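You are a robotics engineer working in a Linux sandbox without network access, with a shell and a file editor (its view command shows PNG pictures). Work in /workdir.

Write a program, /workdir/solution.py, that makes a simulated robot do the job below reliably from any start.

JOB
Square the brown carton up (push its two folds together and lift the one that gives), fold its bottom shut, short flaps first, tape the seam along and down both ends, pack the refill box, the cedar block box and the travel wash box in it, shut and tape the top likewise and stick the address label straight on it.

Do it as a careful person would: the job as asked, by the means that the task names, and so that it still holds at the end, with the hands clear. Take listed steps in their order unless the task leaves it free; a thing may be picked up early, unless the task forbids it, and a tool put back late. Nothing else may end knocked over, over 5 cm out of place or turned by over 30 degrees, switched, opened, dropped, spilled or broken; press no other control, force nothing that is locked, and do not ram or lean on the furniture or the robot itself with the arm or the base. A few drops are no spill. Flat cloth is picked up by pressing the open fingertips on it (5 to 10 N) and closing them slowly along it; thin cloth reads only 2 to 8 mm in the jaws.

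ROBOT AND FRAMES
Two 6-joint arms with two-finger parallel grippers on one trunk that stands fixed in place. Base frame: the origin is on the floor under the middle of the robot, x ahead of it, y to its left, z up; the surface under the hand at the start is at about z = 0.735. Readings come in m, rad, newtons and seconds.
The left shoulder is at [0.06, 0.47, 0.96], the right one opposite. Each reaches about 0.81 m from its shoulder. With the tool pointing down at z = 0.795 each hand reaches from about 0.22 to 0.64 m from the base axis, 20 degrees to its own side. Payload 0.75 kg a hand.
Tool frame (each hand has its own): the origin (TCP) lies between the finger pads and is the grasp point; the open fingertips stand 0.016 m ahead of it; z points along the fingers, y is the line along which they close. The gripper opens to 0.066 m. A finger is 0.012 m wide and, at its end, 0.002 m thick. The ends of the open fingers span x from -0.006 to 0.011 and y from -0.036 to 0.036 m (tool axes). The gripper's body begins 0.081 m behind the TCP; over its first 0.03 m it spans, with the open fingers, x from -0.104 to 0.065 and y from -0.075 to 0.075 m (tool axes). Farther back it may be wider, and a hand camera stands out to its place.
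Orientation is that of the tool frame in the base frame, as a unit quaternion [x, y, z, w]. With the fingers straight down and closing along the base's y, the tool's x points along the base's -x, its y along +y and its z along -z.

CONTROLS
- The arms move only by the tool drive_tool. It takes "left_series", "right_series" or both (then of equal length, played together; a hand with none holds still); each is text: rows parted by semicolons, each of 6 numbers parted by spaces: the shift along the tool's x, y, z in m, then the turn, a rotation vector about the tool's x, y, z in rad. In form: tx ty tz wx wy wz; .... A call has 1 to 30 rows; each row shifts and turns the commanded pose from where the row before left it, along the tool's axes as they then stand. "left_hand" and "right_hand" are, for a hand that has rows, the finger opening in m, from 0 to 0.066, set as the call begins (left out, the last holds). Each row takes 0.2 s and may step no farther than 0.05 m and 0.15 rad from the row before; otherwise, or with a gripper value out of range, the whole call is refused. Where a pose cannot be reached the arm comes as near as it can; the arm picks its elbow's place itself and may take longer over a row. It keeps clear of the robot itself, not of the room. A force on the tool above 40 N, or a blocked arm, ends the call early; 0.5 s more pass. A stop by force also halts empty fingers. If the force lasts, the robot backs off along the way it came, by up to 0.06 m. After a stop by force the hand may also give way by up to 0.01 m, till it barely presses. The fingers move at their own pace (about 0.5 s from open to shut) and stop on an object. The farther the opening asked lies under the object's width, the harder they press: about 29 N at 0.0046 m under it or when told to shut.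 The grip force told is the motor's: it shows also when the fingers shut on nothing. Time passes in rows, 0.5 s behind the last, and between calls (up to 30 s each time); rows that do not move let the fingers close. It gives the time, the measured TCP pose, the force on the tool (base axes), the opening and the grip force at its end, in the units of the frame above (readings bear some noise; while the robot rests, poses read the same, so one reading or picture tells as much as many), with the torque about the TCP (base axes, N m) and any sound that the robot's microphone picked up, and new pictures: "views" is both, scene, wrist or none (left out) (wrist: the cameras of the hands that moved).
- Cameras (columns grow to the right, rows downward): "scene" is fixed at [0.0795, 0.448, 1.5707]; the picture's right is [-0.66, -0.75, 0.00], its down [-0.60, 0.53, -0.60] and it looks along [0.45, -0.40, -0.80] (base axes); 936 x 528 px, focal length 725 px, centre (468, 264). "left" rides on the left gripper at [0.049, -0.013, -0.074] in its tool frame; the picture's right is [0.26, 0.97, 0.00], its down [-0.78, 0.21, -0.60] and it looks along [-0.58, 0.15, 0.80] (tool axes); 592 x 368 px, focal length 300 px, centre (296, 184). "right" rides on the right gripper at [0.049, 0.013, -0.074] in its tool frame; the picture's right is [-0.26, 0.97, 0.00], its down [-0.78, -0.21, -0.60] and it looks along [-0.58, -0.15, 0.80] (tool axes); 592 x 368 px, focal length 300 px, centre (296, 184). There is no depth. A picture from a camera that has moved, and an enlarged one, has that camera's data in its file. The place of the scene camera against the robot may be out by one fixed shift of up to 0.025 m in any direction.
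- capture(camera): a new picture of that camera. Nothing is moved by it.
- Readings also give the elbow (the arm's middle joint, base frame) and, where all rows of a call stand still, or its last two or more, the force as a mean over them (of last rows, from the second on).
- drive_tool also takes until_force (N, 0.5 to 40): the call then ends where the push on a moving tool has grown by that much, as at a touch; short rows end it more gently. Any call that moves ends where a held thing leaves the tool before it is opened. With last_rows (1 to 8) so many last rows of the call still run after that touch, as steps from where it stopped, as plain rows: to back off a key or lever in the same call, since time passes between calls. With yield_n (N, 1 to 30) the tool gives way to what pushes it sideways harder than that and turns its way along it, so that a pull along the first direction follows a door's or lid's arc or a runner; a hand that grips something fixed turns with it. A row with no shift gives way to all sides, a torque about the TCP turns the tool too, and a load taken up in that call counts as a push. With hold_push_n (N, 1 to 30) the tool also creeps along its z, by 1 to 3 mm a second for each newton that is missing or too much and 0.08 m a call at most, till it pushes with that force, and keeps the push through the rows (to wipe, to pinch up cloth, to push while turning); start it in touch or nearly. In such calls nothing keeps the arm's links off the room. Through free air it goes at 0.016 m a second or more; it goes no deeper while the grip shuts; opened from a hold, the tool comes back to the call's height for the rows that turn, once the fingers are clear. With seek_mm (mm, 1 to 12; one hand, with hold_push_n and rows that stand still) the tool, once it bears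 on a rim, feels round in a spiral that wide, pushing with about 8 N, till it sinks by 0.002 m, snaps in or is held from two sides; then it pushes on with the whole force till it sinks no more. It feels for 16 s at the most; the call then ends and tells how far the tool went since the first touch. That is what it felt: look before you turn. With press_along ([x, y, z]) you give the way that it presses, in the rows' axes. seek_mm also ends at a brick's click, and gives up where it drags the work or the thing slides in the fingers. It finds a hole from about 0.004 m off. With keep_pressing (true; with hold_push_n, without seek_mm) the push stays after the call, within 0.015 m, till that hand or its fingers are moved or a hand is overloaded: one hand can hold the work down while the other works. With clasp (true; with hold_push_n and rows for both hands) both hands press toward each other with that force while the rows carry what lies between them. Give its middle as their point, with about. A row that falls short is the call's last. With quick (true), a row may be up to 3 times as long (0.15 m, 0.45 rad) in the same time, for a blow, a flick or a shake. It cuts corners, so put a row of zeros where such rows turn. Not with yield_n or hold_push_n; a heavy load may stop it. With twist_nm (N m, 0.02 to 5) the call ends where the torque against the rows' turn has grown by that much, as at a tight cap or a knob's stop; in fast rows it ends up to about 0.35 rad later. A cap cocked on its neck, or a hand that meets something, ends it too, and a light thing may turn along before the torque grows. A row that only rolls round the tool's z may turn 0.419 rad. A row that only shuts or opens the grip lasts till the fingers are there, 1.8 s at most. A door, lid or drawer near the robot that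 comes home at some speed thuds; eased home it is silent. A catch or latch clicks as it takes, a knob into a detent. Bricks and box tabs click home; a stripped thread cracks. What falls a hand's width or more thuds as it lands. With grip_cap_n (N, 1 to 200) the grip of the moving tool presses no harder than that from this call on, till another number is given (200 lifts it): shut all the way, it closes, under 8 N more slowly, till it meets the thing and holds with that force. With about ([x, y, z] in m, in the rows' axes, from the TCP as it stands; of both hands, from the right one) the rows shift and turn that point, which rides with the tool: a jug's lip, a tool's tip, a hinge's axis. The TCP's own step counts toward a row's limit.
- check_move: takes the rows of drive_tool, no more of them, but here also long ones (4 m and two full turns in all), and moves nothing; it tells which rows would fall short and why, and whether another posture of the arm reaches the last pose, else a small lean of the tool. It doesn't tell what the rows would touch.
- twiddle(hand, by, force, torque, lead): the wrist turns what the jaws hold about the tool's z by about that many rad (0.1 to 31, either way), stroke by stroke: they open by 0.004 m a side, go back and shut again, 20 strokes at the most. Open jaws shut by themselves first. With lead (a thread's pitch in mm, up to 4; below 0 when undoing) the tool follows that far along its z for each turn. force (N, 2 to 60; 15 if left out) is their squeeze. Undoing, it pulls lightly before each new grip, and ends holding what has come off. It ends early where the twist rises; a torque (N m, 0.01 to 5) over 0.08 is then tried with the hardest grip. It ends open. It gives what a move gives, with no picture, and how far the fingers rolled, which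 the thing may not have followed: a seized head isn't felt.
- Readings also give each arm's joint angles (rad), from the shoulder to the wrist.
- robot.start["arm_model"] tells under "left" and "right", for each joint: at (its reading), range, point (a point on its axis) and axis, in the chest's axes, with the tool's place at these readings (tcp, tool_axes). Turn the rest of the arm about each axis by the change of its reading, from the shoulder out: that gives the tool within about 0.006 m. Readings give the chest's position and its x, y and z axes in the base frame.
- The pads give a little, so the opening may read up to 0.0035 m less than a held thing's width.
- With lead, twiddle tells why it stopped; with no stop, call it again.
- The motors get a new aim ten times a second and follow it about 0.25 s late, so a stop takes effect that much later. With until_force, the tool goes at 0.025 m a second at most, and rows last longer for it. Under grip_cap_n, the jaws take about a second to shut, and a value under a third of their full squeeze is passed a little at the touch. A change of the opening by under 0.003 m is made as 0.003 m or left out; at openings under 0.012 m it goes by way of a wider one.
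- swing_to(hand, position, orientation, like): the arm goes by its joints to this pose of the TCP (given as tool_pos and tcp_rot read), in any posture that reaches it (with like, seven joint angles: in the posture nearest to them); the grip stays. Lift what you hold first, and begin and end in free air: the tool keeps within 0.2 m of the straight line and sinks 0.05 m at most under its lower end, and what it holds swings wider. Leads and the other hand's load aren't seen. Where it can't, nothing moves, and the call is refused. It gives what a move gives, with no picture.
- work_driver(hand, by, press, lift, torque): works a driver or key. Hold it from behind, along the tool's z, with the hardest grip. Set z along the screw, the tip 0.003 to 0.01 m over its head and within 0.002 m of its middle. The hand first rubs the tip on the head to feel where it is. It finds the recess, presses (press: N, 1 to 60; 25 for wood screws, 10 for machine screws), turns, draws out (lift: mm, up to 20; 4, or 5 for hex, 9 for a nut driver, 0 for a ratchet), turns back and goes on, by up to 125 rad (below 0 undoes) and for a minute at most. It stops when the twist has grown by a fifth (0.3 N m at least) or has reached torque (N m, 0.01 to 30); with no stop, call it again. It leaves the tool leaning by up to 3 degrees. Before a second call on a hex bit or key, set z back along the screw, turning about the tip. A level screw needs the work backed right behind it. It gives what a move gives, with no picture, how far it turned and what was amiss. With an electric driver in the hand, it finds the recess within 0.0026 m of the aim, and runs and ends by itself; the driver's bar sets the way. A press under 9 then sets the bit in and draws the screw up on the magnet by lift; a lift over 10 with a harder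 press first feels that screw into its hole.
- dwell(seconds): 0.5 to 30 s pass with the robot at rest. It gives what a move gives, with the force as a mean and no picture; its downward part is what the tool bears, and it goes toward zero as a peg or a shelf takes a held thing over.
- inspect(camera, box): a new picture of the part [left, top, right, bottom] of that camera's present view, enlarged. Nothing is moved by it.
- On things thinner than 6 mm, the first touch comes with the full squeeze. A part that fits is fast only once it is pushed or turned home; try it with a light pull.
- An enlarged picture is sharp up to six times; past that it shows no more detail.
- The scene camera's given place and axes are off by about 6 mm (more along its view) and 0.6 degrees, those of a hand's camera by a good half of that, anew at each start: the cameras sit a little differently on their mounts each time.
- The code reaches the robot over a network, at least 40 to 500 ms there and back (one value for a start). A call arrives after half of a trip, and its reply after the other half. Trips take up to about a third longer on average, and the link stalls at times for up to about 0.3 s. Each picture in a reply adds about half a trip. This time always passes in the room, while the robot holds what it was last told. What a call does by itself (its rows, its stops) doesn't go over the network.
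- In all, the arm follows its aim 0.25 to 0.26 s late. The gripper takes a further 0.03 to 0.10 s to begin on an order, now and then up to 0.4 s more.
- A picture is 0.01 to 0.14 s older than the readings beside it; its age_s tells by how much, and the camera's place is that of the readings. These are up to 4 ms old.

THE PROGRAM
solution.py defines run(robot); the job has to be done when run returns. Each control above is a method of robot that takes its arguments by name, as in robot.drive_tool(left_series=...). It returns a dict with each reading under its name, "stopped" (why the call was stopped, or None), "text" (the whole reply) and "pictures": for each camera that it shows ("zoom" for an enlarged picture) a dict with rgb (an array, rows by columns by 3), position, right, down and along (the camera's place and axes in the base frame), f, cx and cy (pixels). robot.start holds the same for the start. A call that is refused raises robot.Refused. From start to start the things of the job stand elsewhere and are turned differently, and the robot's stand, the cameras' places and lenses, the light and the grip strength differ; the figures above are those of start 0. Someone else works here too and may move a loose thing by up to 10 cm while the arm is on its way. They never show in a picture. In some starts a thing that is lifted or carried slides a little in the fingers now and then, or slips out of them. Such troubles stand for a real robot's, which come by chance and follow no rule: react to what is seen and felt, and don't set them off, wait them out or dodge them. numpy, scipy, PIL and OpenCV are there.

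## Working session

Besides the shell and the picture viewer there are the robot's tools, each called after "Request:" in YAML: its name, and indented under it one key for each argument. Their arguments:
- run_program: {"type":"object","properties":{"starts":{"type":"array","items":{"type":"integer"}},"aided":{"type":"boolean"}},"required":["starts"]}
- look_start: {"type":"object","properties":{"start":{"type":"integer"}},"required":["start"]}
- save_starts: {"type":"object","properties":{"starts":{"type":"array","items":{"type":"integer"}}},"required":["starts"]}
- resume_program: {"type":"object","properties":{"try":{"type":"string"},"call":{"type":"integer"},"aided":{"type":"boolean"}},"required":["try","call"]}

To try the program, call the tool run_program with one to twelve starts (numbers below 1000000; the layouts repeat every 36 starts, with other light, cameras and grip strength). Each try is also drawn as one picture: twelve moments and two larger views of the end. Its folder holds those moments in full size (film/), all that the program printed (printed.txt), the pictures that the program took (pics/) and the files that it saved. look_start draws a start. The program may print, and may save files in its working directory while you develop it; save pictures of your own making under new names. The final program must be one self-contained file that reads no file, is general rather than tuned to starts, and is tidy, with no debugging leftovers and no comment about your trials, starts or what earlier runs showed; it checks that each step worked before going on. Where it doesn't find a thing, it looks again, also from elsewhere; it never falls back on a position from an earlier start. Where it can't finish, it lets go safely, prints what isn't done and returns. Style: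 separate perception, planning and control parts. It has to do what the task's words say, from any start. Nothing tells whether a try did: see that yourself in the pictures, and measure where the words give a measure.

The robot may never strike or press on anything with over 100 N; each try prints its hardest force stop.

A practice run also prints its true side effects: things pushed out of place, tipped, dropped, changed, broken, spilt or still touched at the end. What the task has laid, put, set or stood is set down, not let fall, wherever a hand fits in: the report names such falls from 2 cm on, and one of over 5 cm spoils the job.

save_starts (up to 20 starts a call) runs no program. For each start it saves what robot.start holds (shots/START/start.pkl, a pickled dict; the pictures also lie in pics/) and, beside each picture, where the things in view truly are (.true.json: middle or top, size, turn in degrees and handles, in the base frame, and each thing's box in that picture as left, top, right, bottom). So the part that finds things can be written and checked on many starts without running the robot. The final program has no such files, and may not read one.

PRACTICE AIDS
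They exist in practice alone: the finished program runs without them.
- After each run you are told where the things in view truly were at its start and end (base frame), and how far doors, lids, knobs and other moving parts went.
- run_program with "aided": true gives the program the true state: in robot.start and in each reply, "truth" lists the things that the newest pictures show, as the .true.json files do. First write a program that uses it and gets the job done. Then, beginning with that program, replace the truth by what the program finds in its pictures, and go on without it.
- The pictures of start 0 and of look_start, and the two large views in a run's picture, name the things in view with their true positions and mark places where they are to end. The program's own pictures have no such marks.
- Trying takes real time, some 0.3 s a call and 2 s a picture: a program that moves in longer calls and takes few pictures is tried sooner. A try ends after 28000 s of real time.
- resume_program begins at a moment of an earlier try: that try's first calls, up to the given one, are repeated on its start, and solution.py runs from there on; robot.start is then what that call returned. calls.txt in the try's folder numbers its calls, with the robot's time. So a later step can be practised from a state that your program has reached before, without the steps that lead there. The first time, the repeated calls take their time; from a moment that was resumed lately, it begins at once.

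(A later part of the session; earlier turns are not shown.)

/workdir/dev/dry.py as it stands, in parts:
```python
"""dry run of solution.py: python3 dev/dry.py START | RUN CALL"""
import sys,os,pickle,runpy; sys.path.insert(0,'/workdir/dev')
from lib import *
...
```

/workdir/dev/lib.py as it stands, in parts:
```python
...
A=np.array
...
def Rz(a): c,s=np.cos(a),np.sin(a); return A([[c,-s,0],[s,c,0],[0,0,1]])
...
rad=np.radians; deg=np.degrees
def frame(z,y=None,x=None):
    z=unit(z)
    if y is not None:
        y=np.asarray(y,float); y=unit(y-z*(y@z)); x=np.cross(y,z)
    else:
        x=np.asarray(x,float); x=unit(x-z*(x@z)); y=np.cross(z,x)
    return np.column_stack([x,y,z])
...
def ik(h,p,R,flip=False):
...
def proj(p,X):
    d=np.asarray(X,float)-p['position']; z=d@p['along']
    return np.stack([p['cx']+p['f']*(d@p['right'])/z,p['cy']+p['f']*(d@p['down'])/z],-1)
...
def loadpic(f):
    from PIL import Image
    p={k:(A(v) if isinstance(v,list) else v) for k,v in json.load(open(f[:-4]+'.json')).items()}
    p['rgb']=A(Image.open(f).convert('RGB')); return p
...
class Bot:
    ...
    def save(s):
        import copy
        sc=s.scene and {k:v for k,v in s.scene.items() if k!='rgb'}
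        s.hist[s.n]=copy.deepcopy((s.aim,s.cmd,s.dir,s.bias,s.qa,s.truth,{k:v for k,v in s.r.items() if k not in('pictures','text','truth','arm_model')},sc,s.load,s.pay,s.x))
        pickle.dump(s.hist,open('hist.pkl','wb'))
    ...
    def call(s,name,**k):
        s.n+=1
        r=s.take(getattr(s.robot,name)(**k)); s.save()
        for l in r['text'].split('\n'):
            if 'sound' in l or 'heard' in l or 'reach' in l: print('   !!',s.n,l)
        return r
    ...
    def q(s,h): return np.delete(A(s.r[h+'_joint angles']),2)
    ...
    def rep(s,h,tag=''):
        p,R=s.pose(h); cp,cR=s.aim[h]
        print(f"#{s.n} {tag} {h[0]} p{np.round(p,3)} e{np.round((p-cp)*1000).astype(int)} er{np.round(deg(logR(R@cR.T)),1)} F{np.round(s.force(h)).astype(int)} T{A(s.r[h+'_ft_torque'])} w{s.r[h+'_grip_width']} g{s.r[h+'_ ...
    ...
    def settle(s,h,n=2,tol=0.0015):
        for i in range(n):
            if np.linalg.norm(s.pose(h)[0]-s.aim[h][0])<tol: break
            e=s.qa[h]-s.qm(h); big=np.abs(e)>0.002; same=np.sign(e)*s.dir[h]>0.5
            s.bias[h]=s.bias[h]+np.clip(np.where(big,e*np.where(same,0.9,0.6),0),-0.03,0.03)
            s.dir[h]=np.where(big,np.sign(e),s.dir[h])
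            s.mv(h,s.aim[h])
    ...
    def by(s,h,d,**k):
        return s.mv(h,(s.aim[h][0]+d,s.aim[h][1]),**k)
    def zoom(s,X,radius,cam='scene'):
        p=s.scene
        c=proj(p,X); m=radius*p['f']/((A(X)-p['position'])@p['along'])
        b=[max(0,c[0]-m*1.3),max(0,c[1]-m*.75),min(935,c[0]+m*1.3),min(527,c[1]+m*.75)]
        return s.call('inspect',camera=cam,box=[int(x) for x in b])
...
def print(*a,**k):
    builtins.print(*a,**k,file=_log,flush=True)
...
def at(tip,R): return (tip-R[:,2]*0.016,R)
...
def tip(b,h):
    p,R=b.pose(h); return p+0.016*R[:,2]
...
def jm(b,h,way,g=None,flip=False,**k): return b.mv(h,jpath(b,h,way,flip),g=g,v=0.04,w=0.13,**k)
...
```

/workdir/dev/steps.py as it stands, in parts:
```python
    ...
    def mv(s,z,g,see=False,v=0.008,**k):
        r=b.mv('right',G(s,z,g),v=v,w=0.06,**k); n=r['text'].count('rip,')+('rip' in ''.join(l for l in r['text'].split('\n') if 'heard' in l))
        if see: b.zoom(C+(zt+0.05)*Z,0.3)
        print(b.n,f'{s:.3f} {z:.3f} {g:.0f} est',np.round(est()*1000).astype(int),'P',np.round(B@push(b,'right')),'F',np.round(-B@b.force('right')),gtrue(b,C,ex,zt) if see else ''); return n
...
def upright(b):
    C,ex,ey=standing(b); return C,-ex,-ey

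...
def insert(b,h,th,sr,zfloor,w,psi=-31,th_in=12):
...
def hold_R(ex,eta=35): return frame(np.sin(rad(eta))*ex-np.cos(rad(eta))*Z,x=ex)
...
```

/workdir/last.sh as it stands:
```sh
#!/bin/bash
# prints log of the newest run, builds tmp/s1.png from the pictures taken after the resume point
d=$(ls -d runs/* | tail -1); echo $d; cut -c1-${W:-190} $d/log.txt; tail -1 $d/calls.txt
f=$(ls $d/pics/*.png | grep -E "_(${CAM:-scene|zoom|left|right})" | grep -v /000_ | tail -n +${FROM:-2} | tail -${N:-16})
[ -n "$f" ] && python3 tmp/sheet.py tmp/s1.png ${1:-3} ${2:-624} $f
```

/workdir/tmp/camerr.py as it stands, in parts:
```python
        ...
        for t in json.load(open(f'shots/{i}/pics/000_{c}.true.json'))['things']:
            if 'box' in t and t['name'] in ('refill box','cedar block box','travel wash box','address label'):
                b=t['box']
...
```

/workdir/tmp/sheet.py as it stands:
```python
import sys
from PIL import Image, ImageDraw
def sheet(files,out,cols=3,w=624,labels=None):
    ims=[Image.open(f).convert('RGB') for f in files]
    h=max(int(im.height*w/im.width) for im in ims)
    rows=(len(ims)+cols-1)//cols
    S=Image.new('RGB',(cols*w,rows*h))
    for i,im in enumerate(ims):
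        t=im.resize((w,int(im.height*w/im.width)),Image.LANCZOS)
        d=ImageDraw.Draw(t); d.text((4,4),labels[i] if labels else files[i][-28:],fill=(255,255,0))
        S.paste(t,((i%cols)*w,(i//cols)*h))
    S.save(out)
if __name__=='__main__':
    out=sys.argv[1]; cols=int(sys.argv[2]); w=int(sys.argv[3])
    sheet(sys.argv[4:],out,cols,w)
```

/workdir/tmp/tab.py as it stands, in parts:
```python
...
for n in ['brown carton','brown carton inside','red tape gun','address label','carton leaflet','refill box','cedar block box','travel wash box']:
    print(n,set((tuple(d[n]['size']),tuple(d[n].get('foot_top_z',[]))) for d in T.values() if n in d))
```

View /workdir/tmp/s1.png

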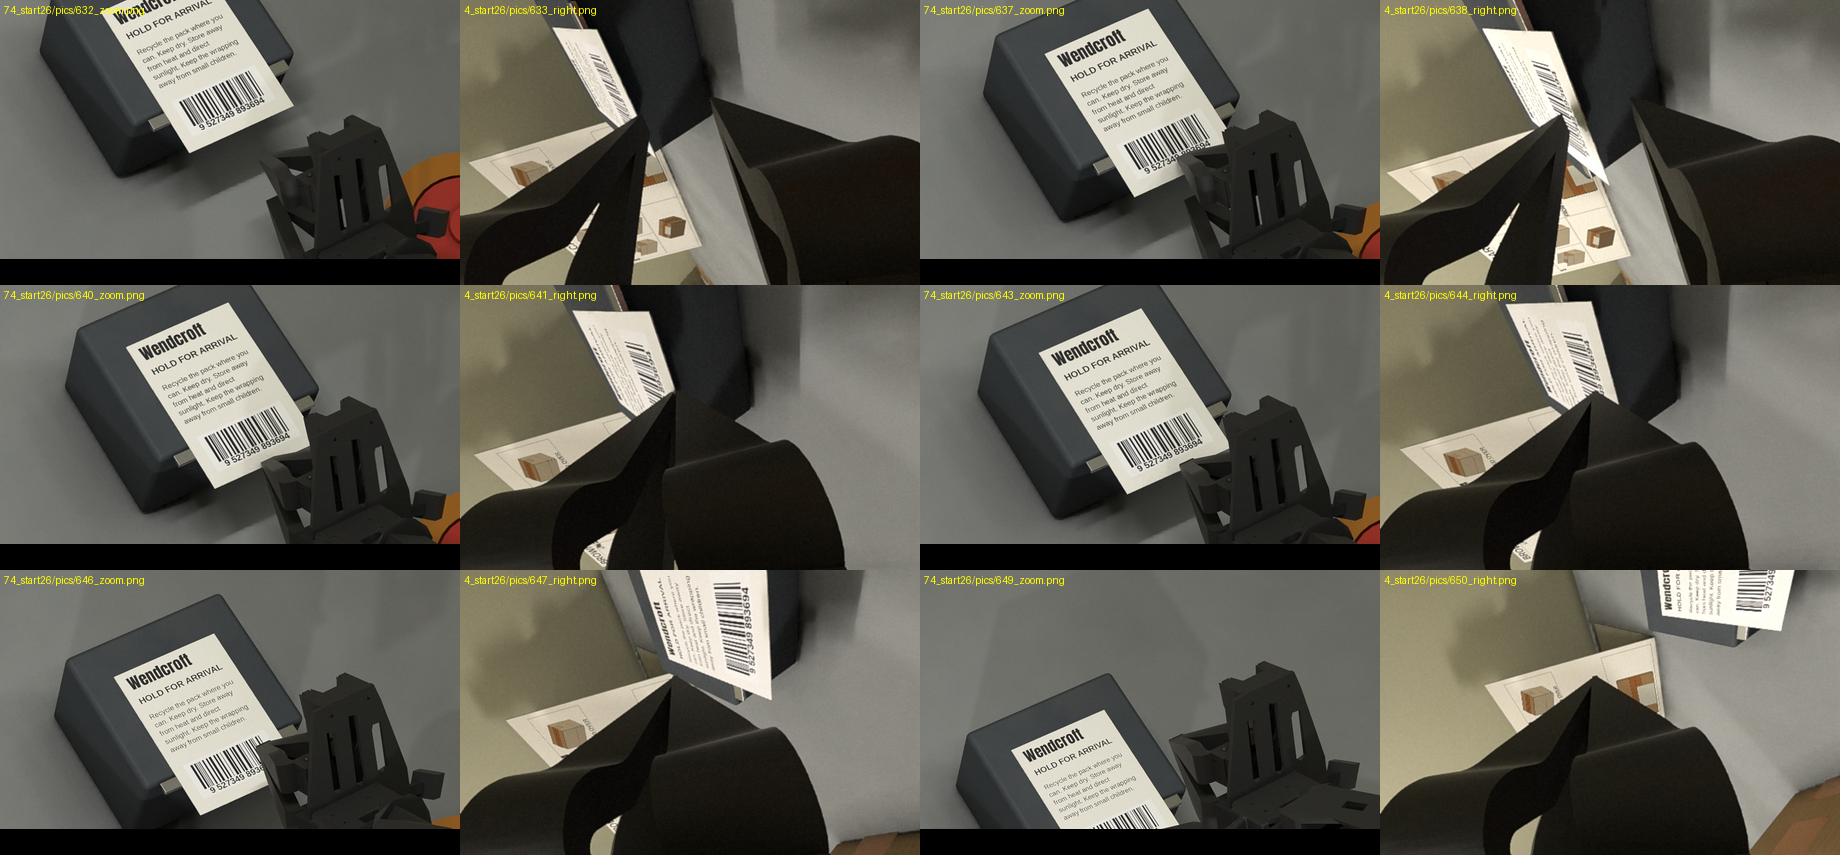

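```bash
cd /workdir && python3 - <<'E'
import sys; sys.path.insert(0,'dev')
from lib import *
from PIL import Image, ImageDraw
ims=[]
for f in ('637_zoom','640_zoom','638_right','641_right'):
    p=loadpic(f'runs/074_start26/pics/{f}.png'); k=2 if 'right' in f else 1.27
    im=Image.fromarray(p['rgb']); im=im.resize((int(im.width*k),int(im.height*k))); d=ImageDraw.Draw(im)
    P=[A([0.565+a*0.057,-0.275+b*0.038,0.81]) for a,b in ((-1,-1),(-1,1),(1,1),(1,-1),(-1,-1))]
    d.line([tuple(proj(p,x)*k) for x in P],fill=(255,0,0)); ims.append(im.crop((200,0,1100,660)))
S=Image.new('RGB',(1800,1320))
for i,im in enumerate(ims): S.paste(im,(i%2*900,i//2*660))
S.save('tmp/s2.png')
E
```

```text
(no output)
```

View /workdir/tmp/s2.png

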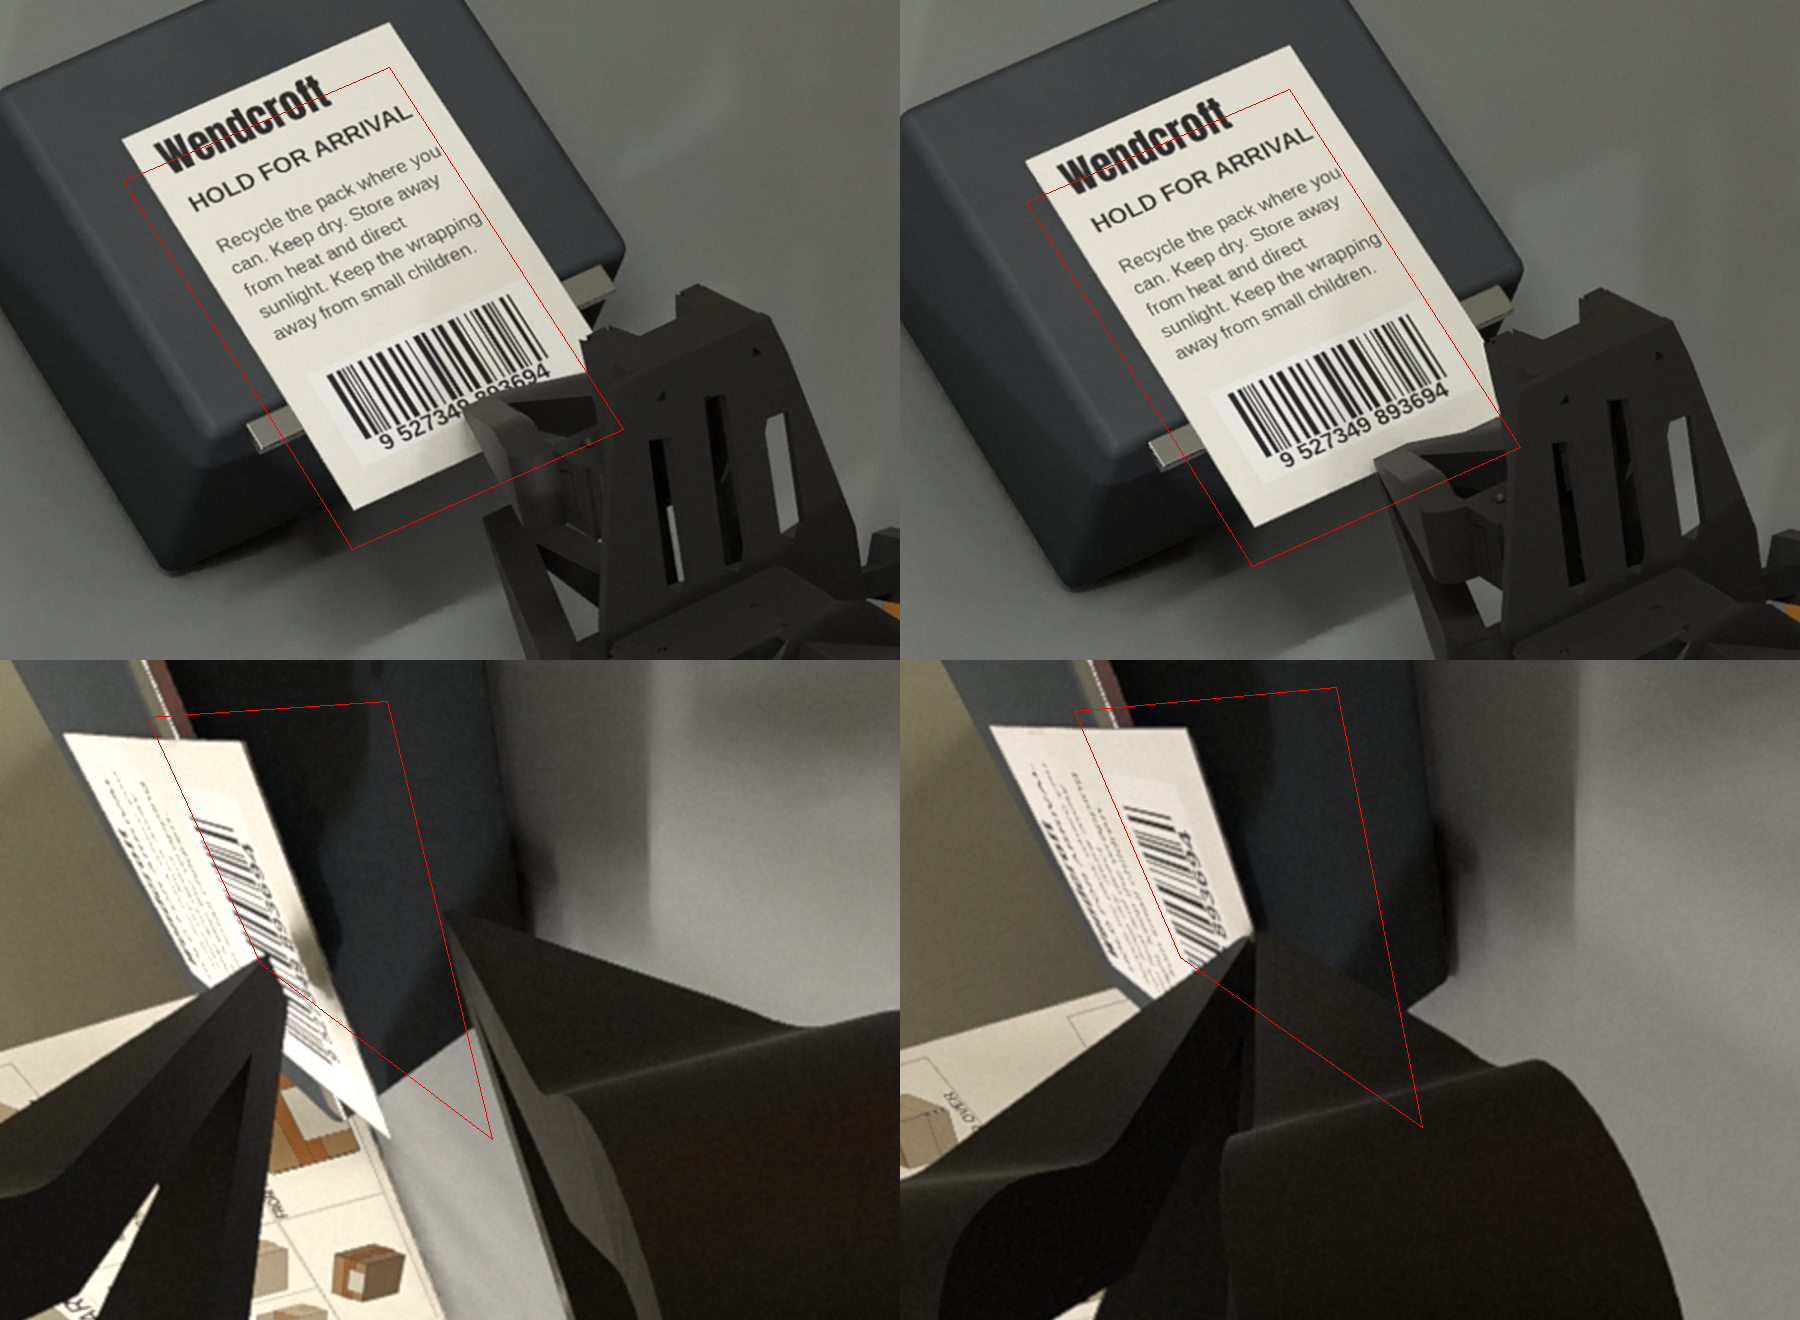

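```bash
cd /workdir && cat > solution.py <<'E'
import sys; sys.path.insert(0,'/workdir/dev')
from lib import *
from steps import *
def run(robot):
    b=Bot(robot,('074_start26',551)); h='right'
    t=b.truth['address label']; c=A(t['centre']); f=np.cross(Z,Rz(rad(t['yaw']))@X); s=np.cross(Z,f)
    def P(d,z,pitch=15): return at(c+(d-0.057+0.009)*f+(z+0.010)*Z,frame(f*np.cos(rad(pitch))-Z*np.sin(rad(pitch)),x=-s))
    def see(tag):
        b.zoom(tip(b,h)+0.03*f,0.11); b.call('capture',camera=h); b.rep(h,tag); t=b.truth['address label']; print('   ',t['at'],t['centre'],t['yaw'],t['tilt'],t['size'],t['foot_top_z'])
    b.mv(h,P(-0.02,0.0)); b.settle(h)
    b.mv(h,P(0.015,0.0),v=0.008); b.settle(h); see('in')
    b.mv(h,P(0.015,0.0),g=0,hold=4); see('shut')
    b.mv(h,P(0.0,0.005),v=0.004); see('back')
    b.mv(h,P(-0.01,0.02),v=0.005); see('up')
    b.mv(h,P(-0.01,0.06),v=0.006); see('up2')
    b.mv(h,P(0.0,0.15),v=0.008); see('up3')
E
python3 dev/dry.py 074_start26 551
```

```text
dry ok
```

Request:
resume_program:
  try: "074_start26"
  call: 551
  aided: true

```text
start 26: the program ran to its end; ended at 840 s after 19 calls; force stops 0; side effects: parcel label is still touched; picture: runs/075_start26/film.png
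truly, at the start (base frame, m): brown carton middle [0.435, 0.12, 0.737], turned -90.0 degrees; refill box middle [0.344, 0.383, 0.755], turned -164.0 degrees; brown carton inside top [0.375, 0.12, 0.813], turned -90.0 degrees; cedar block box middle [0.652, 0.31, 0.75], turned 152.0 degrees; travel wash box middle [0.649, 0.154, 0.752], turned -96.0 degrees; address label middle [0.565, -0.275, 0.81], turned -90.0 degrees; brown carton back bottom flap middle [0.331, -0.03, 0.746], turned to 0.0 degrees (shut 90.0, open 0.0); brown carton back wall middle [0.435, -0.03, 0.746], turned to 178.0 degrees (shut 90.0, open 0.0); brown carton front bottom flap middle [0.331, 0.12, 0.737], turned to 0.0 degrees (shut 90.0, open 0.0); brown carton left bottom flap middle [0.335, 0.155, 0.743], turned to 0.0 degrees (shut 90.0, open 0.0); brown carton back top flap middle [0.539, -0.03, 0.746], turned to 0.0 degrees (shut 90.0, open 0.0); brown carton left wall middle [0.435, 0.155, 0.743], turned to 2.0 degrees (shut 90.0, open 0.0); red tape gun middle [0.383, -0.316, 0.764], turned -70.0 degrees; brown carton left top flap middle [0.535, 0.155, 0.743], turned to 0.0 degrees (shut 90.0, open 0.0); brown carton front top flap middle [0.539, 0.12, 0.737], turned to 0.0 degrees (shut 90.0, open 0.0); label feeder middle [0.591, -0.275, 0.772], turned -90.0 degrees
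truly, at the end (base frame, m): brown carton middle [0.312, -0.069, 0.802], turned 154.0 degrees; address label middle [0.541, -0.272, 0.938], turned -89.0 degrees; label feeder middle [0.591, -0.275, 0.772], turned -90.0 degrees; red tape gun middle [0.371, -0.346, 0.764], turned -71.0 degrees; brown carton left top flap middle [0.409, -0.033, 0.864], turned to 90.8 degrees (shut 90.0, open 0.0); brown carton left wall middle [0.444, -0.048, 0.802], turned to 87.4 degrees (shut 90.0, open 0.0); brown carton front top flap middle [0.329, -0.035, 0.868], turned to 89.5 degrees (shut 90.0, open 0.0); brown carton back top flap middle [0.358, 0.038, 0.868], turned to 90.4 degrees (shut 90.0, open 0.0); brown carton right top flap middle [0.278, 0.036, 0.863], turned to 91.3 degrees (shut 90.0, open 0.0); brown carton back wall middle [0.375, 0.072, 0.802], turned to 92.6 degrees (shut 90.0, open 0.0); brown carton right wall middle [0.243, 0.051, 0.802], turned to 87.4 degrees (shut 90.0, open 0.0)
truly, parts that move: brown carton back bottom flap turns from 90 (shut) to 0 (open) degrees: 0 at the start, 0 to 0 on the way, 0 at the end; brown carton back wall turns from 90 (shut) to 0 (open) degrees: 178 at the start, 92.6 to 178 on the way, 92.6 at the end; brown carton front bottom flap turns from 90 (shut) to 0 (open) degrees: 0 at the start, 0 to 0 on the way, 0 at the end; brown carton left bottom flap turns from 90 (shut) to 0 (open) degrees: 0 at the start, 0 to 0 on the way, 0 at the end; brown carton back top flap turns from 90 (shut) to 0 (open) degrees: 0 at the start, 0 to 90.4 on the way, 90.4 at the end; brown carton left wall turns from 90 (shut) to 0 (open) degrees: 2 at the start, 2 to 87.4 on the way, 87.4 at the end; brown carton left top flap turns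 from 90 (shut) to 0 (open) degrees: 0 at the start, 0 to 90.8 on the way, 90.8 at the end; brown carton front top flap turns from 90 (shut) to 0 (open) degrees: 0 at the start, 0 to 89.5 on the way, 89.5 at the end
```

```bash
cd /workdir && W=150 FROM=1 N=12 ./last.sh 4 460
```

```text
runs/075_start26
#555 in r p[ 0.516 -0.274  0.824] e[0 1 0] er[ 0.1 -0.   0. ] F[-4 -2  2] T[ 0.02 -0.04 -0.08] w0.0296 g0 
    555 [0.565, -0.275, 0.81] -90.0 0 [0.076, 0.114, 0.0] [0.809, 0.811]
#558 shut r p[ 0.518 -0.274  0.826] e[1 1 2] er[ 0.1 -0.5  0.1] F[-10  -4   8] T[ 0.03 -0.25  0.07] w0.0017 g24 
    558 [0.565, -0.275, 0.812] -90.0 0 [0.076, 0.114, 0.0] [0.81, 0.815]
#561 back r p[ 0.504 -0.276  0.832] e[ 3 -1  3] er[ 0.4 -0.6 -0.4] F[ 4  1 -2] T[-0.06  0.06  0.07] w0.0001 g25 
    561 [0.546, -0.276, 0.827] -90.0 29 [0.076, 0.114, 0.0] [0.809, 0.844]
#564 up r p[ 0.491 -0.276  0.844] e[ 0 -1  0] er[ 0.4 -0.2 -0.2] F[ 3  2 -4] T[ 0.03 -0.1   0.03] w0.0001 g25 
    564 [0.538, -0.277, 0.822] -90.0 12 [0.076, 0.114, 0.0] [0.81, 0.834]
#567 up2 r p[ 0.491 -0.275  0.884] e[0 0 0] er[ 0.3 -0.2 -0. ] F[ 3  2 -5] T[ 0.07 -0.09  0.02] w0.0001 g25 
    567 [0.532, -0.274, 0.847] -89.0 32 [0.076, 0.114, 0.0] [0.82, 0.874]
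#570 up3 r p[ 0.5   -0.276  0.974] e[-2 -1  0] er[ 0.3 -0.2 -0.2] F[-1  0 -4] T[ 0.01 -0.09 -0.06] w0.0001 g25 
    570 [0.541, -0.272, 0.938] -89.0 32 [0.076, 0.114, 0.0] [0.911, 0.965]
570 840.1 s capture
```

View /workdir/tmp/s1.png

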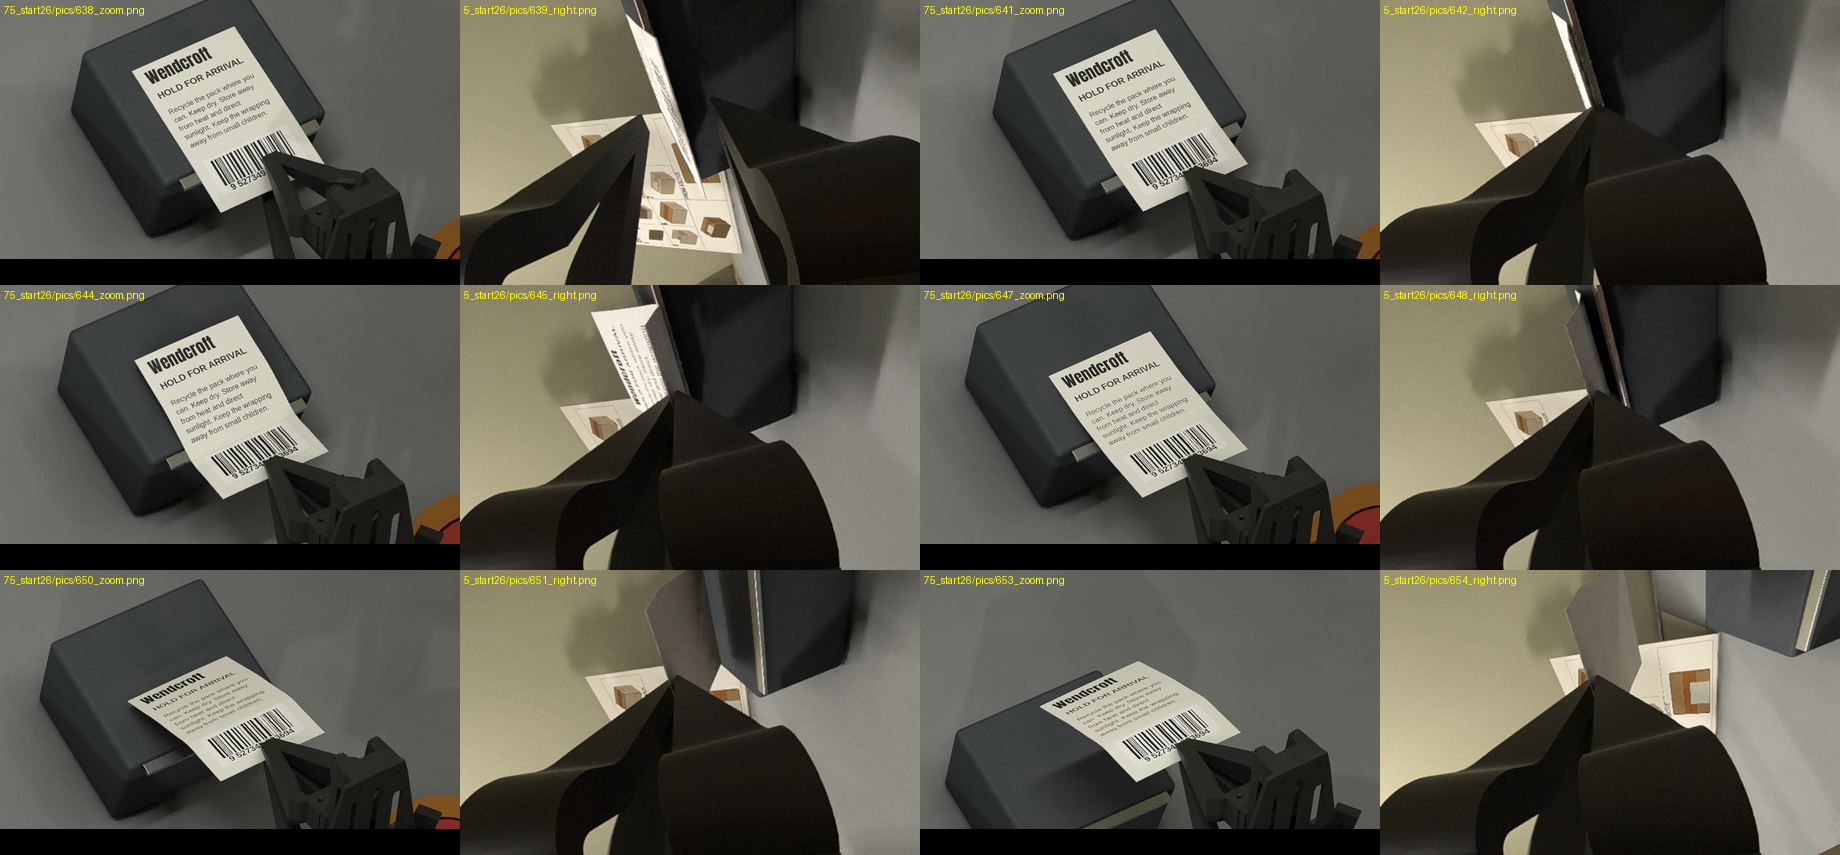

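```bash
cd /workdir
cat > solution.py <<'E'
import sys; sys.path.insert(0,'/workdir/dev')
from lib import *
from steps import *
def run(robot):
    b=Bot(robot,('075_start26',570)); h='right'
    C,ex,ey=upright(b); zt=0.137; O=C-0.037*ey+zt*Z
    def P(s,z,pitch=28): return at(O+s*ex+z*Z,frame(-ex*np.cos(rad(pitch))-Z*np.sin(rad(pitch)),x=-ey*SGN))
    SGN=-1
    L=lambda s,z,y=0: at(O+s*ex+y*ey+z*Z,hold_R(ex,28))
    def see(tag):
        b.zoom(O+0.02*ex,0.13); b.rep(h,tag); t=b.truth['address label']; d=A(t['centre'])-O
        print('   ',t['at'],np.round([d@ex,d@ey,d[2]],4),t['yaw']-deg(np.arctan2(ex[1],ex[0])),t['tilt'],np.round(A(t['foot_top_z'])-O[2],3))
    print(b.q(h),ik(h,*P(0.02,0.1)),ik(h,*P(0.02,0.1),True))
    jm(b,h,P(0.02,0.12)); b.settle(h); see('above')
    jm(b,'left',[L(-0.12,0.15),L(-0.09,0.06)],g=0); b.call('capture',camera='left')
    b.mv(h,P(0.018,0.07),v=0.008); see('70')
    b.mv(h,[P(0.03,0.05),P(0.036,0.035)],v=0.005); see('35')
    b.mv(h,[P(0.04,0.02),P(0.04,0.013)],v=0.005); see('13'); b.call('capture',camera='left')
    b.mv('left',[L(-0.04,0.03),L(-0.04,0.002)],v=0.01); b.mv('left',b.aim['left'],F=-8*Z,hold=2); see('pressed')
    b.mv(h,b.aim[h],g=0.01,hold=2); see('open')
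    b.mv(h,P(0.07,0.016),v=0.005); see('out')
    b.mv(h,P(0.1,0.08)); see('away')
    b.mv('left',[L(0.045,0.002)],v=0.008); see('rub')
    b.mv('left',b.aim['left'],F=0*Z); b.by('left',0.08*Z-0.03*ex); see('end'); b.call('capture',camera='left')
E
python3 dev/dry.py 075_start26 570
```

```text
Traceback (most recent call last):
  File "/workdir/dev/dry.py", line 44, in <module>
    runpy.run_path('/workdir/solution.py')['run'](Dry(sys.argv[1:])); sys.stdout.write('dry ok\n')
    ~~~~~~~~~~~~~~~~~~~~~~~~~~~~~~~~~~~~~~~~~~~~~^^^^^^^^^^^^^^^^^^^
  File "/workdir/solution.py", line 22, in run
    b.mv(h,P(0.1,0.08)); see('away')
    ~~~~^^^^^^^^^^^^^^^
  File "/workdir/dev/lib.py", line 176, in mv
    return s.go(**{h:way,h[0]+'g':g,h[0]+'F':F},**k)
           ~~~~^^^^^^^^^^^^^^^^^^^^^^^^^^^^^^^^^^^^^
  File "/workdir/dev/lib.py", line 135, in go
    q=ikn(h,p,R,q0)
  File "/workdir/dev/lib.py", line 64, in ikn
    if q is None: raise ValueError(f'unreachable {h} {p}')
                  ^^^^^^^^^^^^^^^^^^^^^^^^^^^^^^^^^^^^^^^^
ValueError: unreachable right [ 0.4209 -0.0774  0.9382]
```

```bash
cd /workdir && sed -i 's/b.mv(h,P(0.1,0.08)); see/b.mv(h,(P(0.075,0.06)[0]-0.1*ey,P(0,0)[1])); see/' solution.py && python3 dev/dry.py 075_start26 570
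```

```text
dry ok
```

Request:
resume_program:
  try: "075_start26"
  call: 570
  aided: true

```text
start 26: the program ran to its end; ended at 888 s after 30 calls; force stops 0; side effects: none; picture: runs/076_start26/film.png
truly, at the start (base frame, m): brown carton middle [0.435, 0.12, 0.737], turned -90.0 degrees; refill box middle [0.344, 0.383, 0.755], turned -164.0 degrees; brown carton inside top [0.375, 0.12, 0.813], turned -90.0 degrees; cedar block box middle [0.652, 0.31, 0.75], turned 152.0 degrees; travel wash box middle [0.649, 0.154, 0.752], turned -96.0 degrees; address label middle [0.565, -0.275, 0.81], turned -90.0 degrees; brown carton back bottom flap middle [0.331, -0.03, 0.746], turned to 0.0 degrees (shut 90.0, open 0.0); brown carton back wall middle [0.435, -0.03, 0.746], turned to 178.0 degrees (shut 90.0, open 0.0); brown carton front bottom flap middle [0.331, 0.12, 0.737], turned to 0.0 degrees (shut 90.0, open 0.0); brown carton left bottom flap middle [0.335, 0.155, 0.743], turned to 0.0 degrees (shut 90.0, open 0.0); brown carton back top flap middle [0.539, -0.03, 0.746], turned to 0.0 degrees (shut 90.0, open 0.0); brown carton left wall middle [0.435, 0.155, 0.743], turned to 2.0 degrees (shut 90.0, open 0.0); red tape gun middle [0.383, -0.316, 0.764], turned -70.0 degrees; brown carton left top flap middle [0.535, 0.155, 0.743], turned to 0.0 degrees (shut 90.0, open 0.0); brown carton front top flap middle [0.539, 0.12, 0.737], turned to 0.0 degrees (shut 90.0, open 0.0); label feeder middle [0.591, -0.275, 0.772], turned -90.0 degrees
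truly, at the end (base frame, m): refill box middle [0.383, 0.032, 0.763], turned 146.0 degrees; address label middle [0.384, -0.063, 0.87], turned 72.0 degrees; brown carton right top flap middle [0.354, 0.017, 0.863], turned to 91.3 degrees (shut 90.0, open 0.0); brown carton front top flap middle [0.428, -0.028, 0.868], turned to 89.5 degrees (shut 90.0, open 0.0); brown carton back top flap middle [0.427, 0.049, 0.868], turned to 90.3 degrees (shut 90.0, open 0.0); brown carton right wall middle [0.316, 0.018, 0.802], turned to 87.4 degrees (shut 90.0, open 0.0); brown carton left top flap middle [0.501, 0.005, 0.864], turned to 90.8 degrees (shut 90.0, open 0.0); brown carton back wall middle [0.429, 0.088, 0.802], turned to 92.6 degrees (shut 90.0, open 0.0); brown carton left wall middle [0.539, 0.004, 0.802], turned to 87.4 degrees (shut 90.0, open 0.0); red tape gun middle [0.371, -0.346, 0.764], turned -71.0 degrees; label feeder middle [0.591, -0.275, 0.772], turned -90.0 degrees
truly, parts that move: brown carton back bottom flap turns from 90 (shut) to 0 (open) degrees: 0 at the start, 0 to 0 on the way, 0 at the end; brown carton back wall turns from 90 (shut) to 0 (open) degrees: 178 at the start, 92.6 to 178 on the way, 92.6 at the end; brown carton front bottom flap turns from 90 (shut) to 0 (open) degrees: 0 at the start, 0 to 0 on the way, 0 at the end; brown carton left bottom flap turns from 90 (shut) to 0 (open) degrees: 0 at the start, 0 to 0 on the way, 0 at the end; brown carton back top flap turns from 90 (shut) to 0 (open) degrees: 0 at the start, 0 to 90.4 on the way, 90.3 at the end; brown carton left wall turns from 90 (shut) to 0 (open) degrees: 2 at the start, 2 to 87.4 on the way, 87.4 at the end; brown carton left top flap turns from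 90 (shut) to 0 (open) degrees: 0 at the start, 0 to 90.8 on the way, 90.8 at the end; brown carton front top flap turns from 90 (shut) to 0 (open) degrees: 0 at the start, 0 to 89.5 on the way, 89.5 at the end
```

```bash
cd /workdir && W=150 FROM=1 N=13 ./last.sh 4 460
```

```text
runs/076_start26
[ 0.667  0.173  2.222 -2.138  0.791  0.939] [0.6486 0.9118 0.7372 1.0061 1.9399 2.8364] [ 0.6486  0.9118  0.7372 -2.1355 -1.9399 -0.3052]
#575 above r p[ 0.357 -0.046  0.999] e[-1  1  0] er[-0.1  0.   0.1] F[10  6  0] T[0.07 0.05 0.04] w0.0003 g25 
    575 [-0.0238  0.0003  0.086 ] 90.0 42 [0.05  0.123]
#580 70 r p[ 0.355 -0.045  0.95 ] e[-1  1  1] er[-0.1 -0.   0. ] F[1 1 2] T[-0.01  0.09  0.02] w0.0003 g25 
    580 [-0.0243  0.0012  0.036 ] 90.0 43 [-0.001  0.073]
#582 35 r p[ 0.37  -0.052  0.915] e[-3  1  1] er[0.1 0.2 0.4] F[-9 -5  1] T[-0.01  0.04 -0.06] w0.0003 g25 
    582 [-0.0176 -0.0011  0.017 ] 90.0 20 [-0.003  0.038]
#584 13 r p[ 0.374 -0.054  0.897] e[-2  2  4] er[ 0.3 -0.1  0.2] F[0 0 4] T[-0.07  0.16  0.05] w0.0003 g25 
    584 [-0.0145 -0.0006  0.008 ] 90.0 1 [-0.003  0.019]
#588 pressed r p[ 0.374 -0.055  0.895] e[-2  1  3] er[0.4 0.1 0. ] F[-1  0  4] T[-0.06  0.11  0.07] w0.0003 g25 
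    588 [-0.0145 -0.0006  0.007 ] 90.0 1 [-0.004  0.017]
#590 open r p[ 0.374 -0.055  0.895] e[-2  1  2] er[0.4 0.2 0.1] F[2 2 0] T[0.02 0.02 0.03] w0.0103 g0 
    590 [-0.0131 -0.0011  0.005 ] 90.0 1 [-0.003  0.012]
#592 out r p[ 0.402 -0.067  0.896] e[0 2 1] er[0.2 0.  0.2] F[-10  -6   1] T[ 0.04 -0.07 -0.03] w0.0103 g0 
    592 [-0.0122 -0.0007 -0.002 ] 90.0 1 [-0.004 -0.001]
#594 away r p[ 0.363 -0.162  0.937] e[ 0 -1 -3] er[ 0.5  0.5 -0.1] F[ 6  3 -1] T[-0.01  0.06 -0.05] w0.0103 g0 
    594 [-0.0122 -0.0007 -0.002 ] 90.0 1 [-0.004 -0.001]
#596 rub r p[ 0.361 -0.163  0.936] e[-2 -2 -3] er[0.1 0.7 0. ] F[ 0  0 -2] T[ 0.04  0.03 -0.01] w0.0103 g0 
    596 [ 0.0638 -0.0037 -0.002 ] 98.0 1 [-0.004 -0.001]
#599 end r p[ 0.362 -0.163  0.937] e[-2 -2 -3] er[ 0.1  0.6 -0. ] F[ 0  1 -2] T[ 0.01  0.05 -0.03] w0.0103 g0 
    599 [ 0.0647 -0.0032 -0.002 ] 98.0 0 [-0.003 -0.001]
600 888.1 s capture
```

View /workdir/tmp/s1.png

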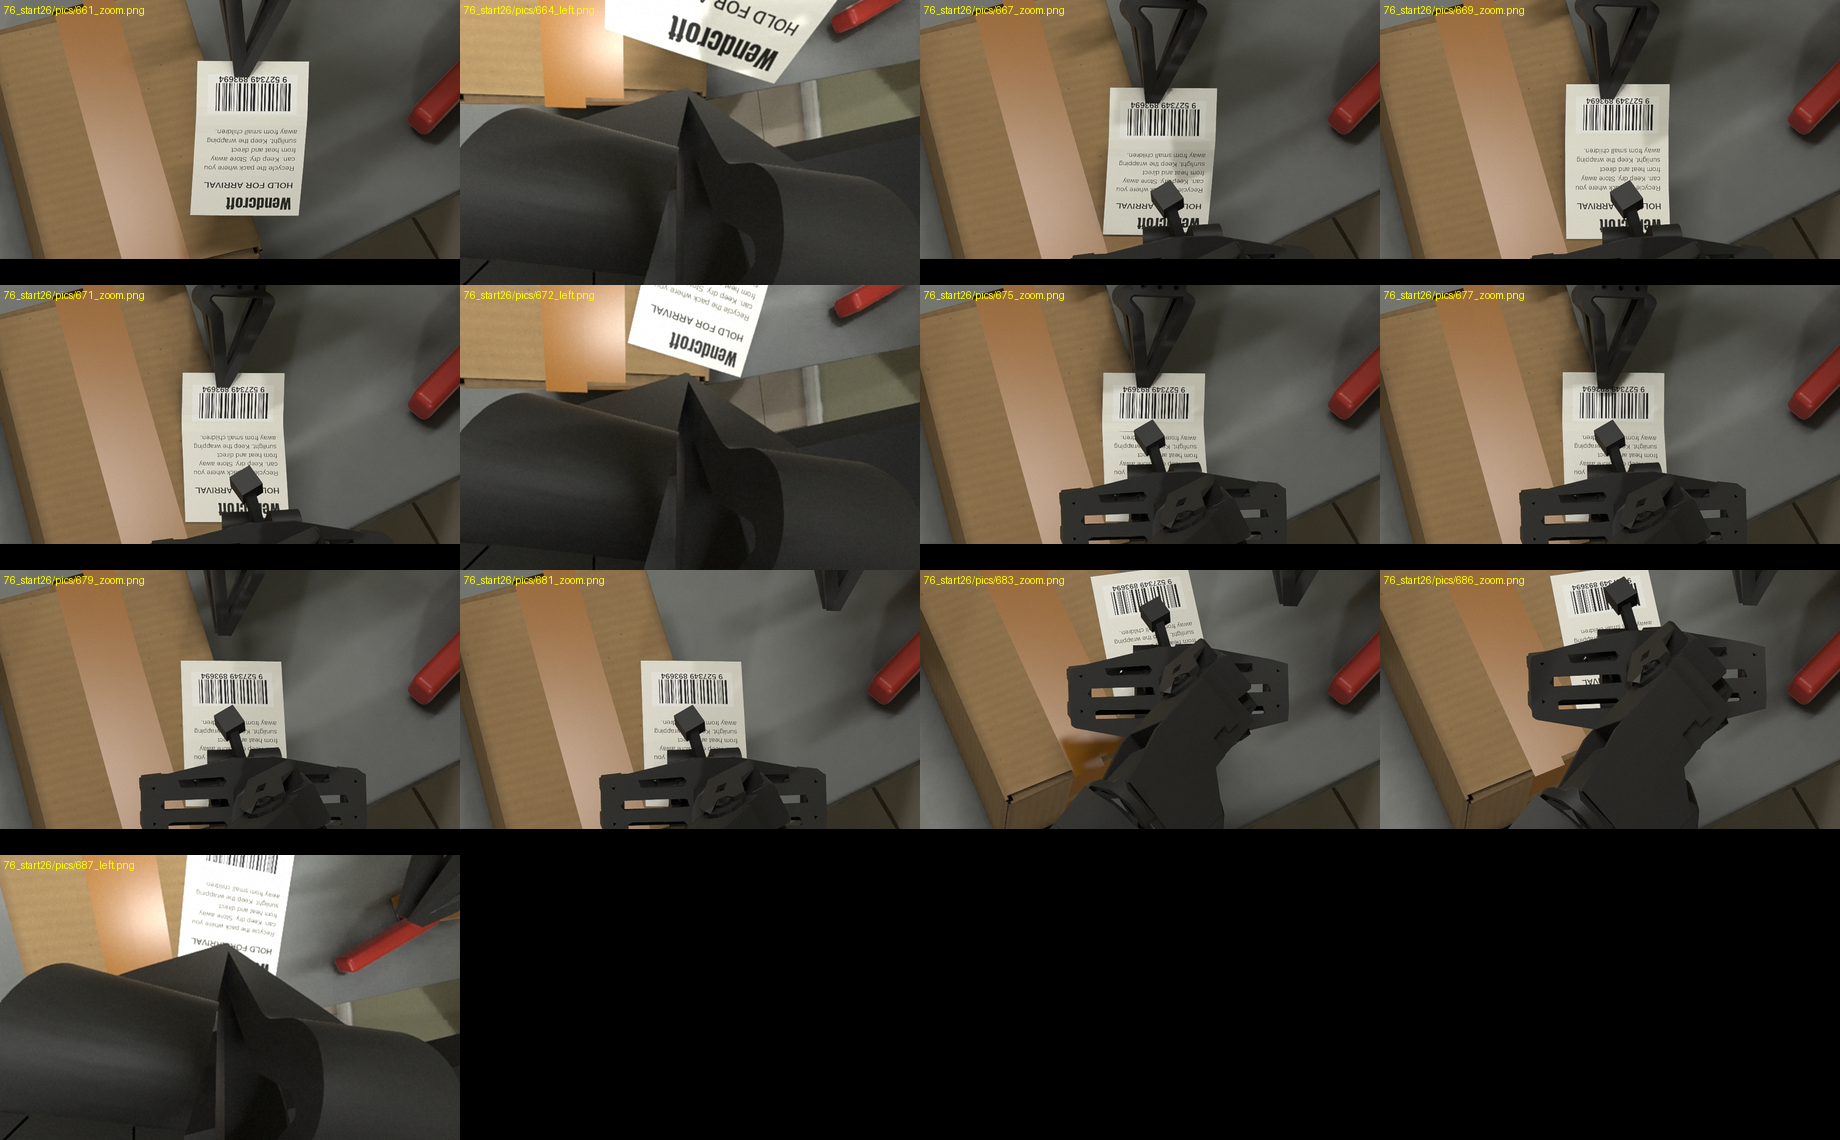

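```bash
cd /workdir
python3 tmp/sheet.py tmp/s2.png 4 480 $(for i in $(seq 0 19); do ls shots/$i/pics/*scene.png; done); python3 tmp/sheet.py tmp/s3.png 4 480 $(for i in $(seq 20 35); do ls shots/$i/pics/*scene.png; done); ls shots/0 shots/0/pics
```

```text
shots/0:
pics
start.pkl

shots/0/pics:
000_left.json
000_left.png
000_left.true.json
000_right.json
000_right.png
000_right.true.json
000_scene.json
000_scene.png
000_scene.true.json
```

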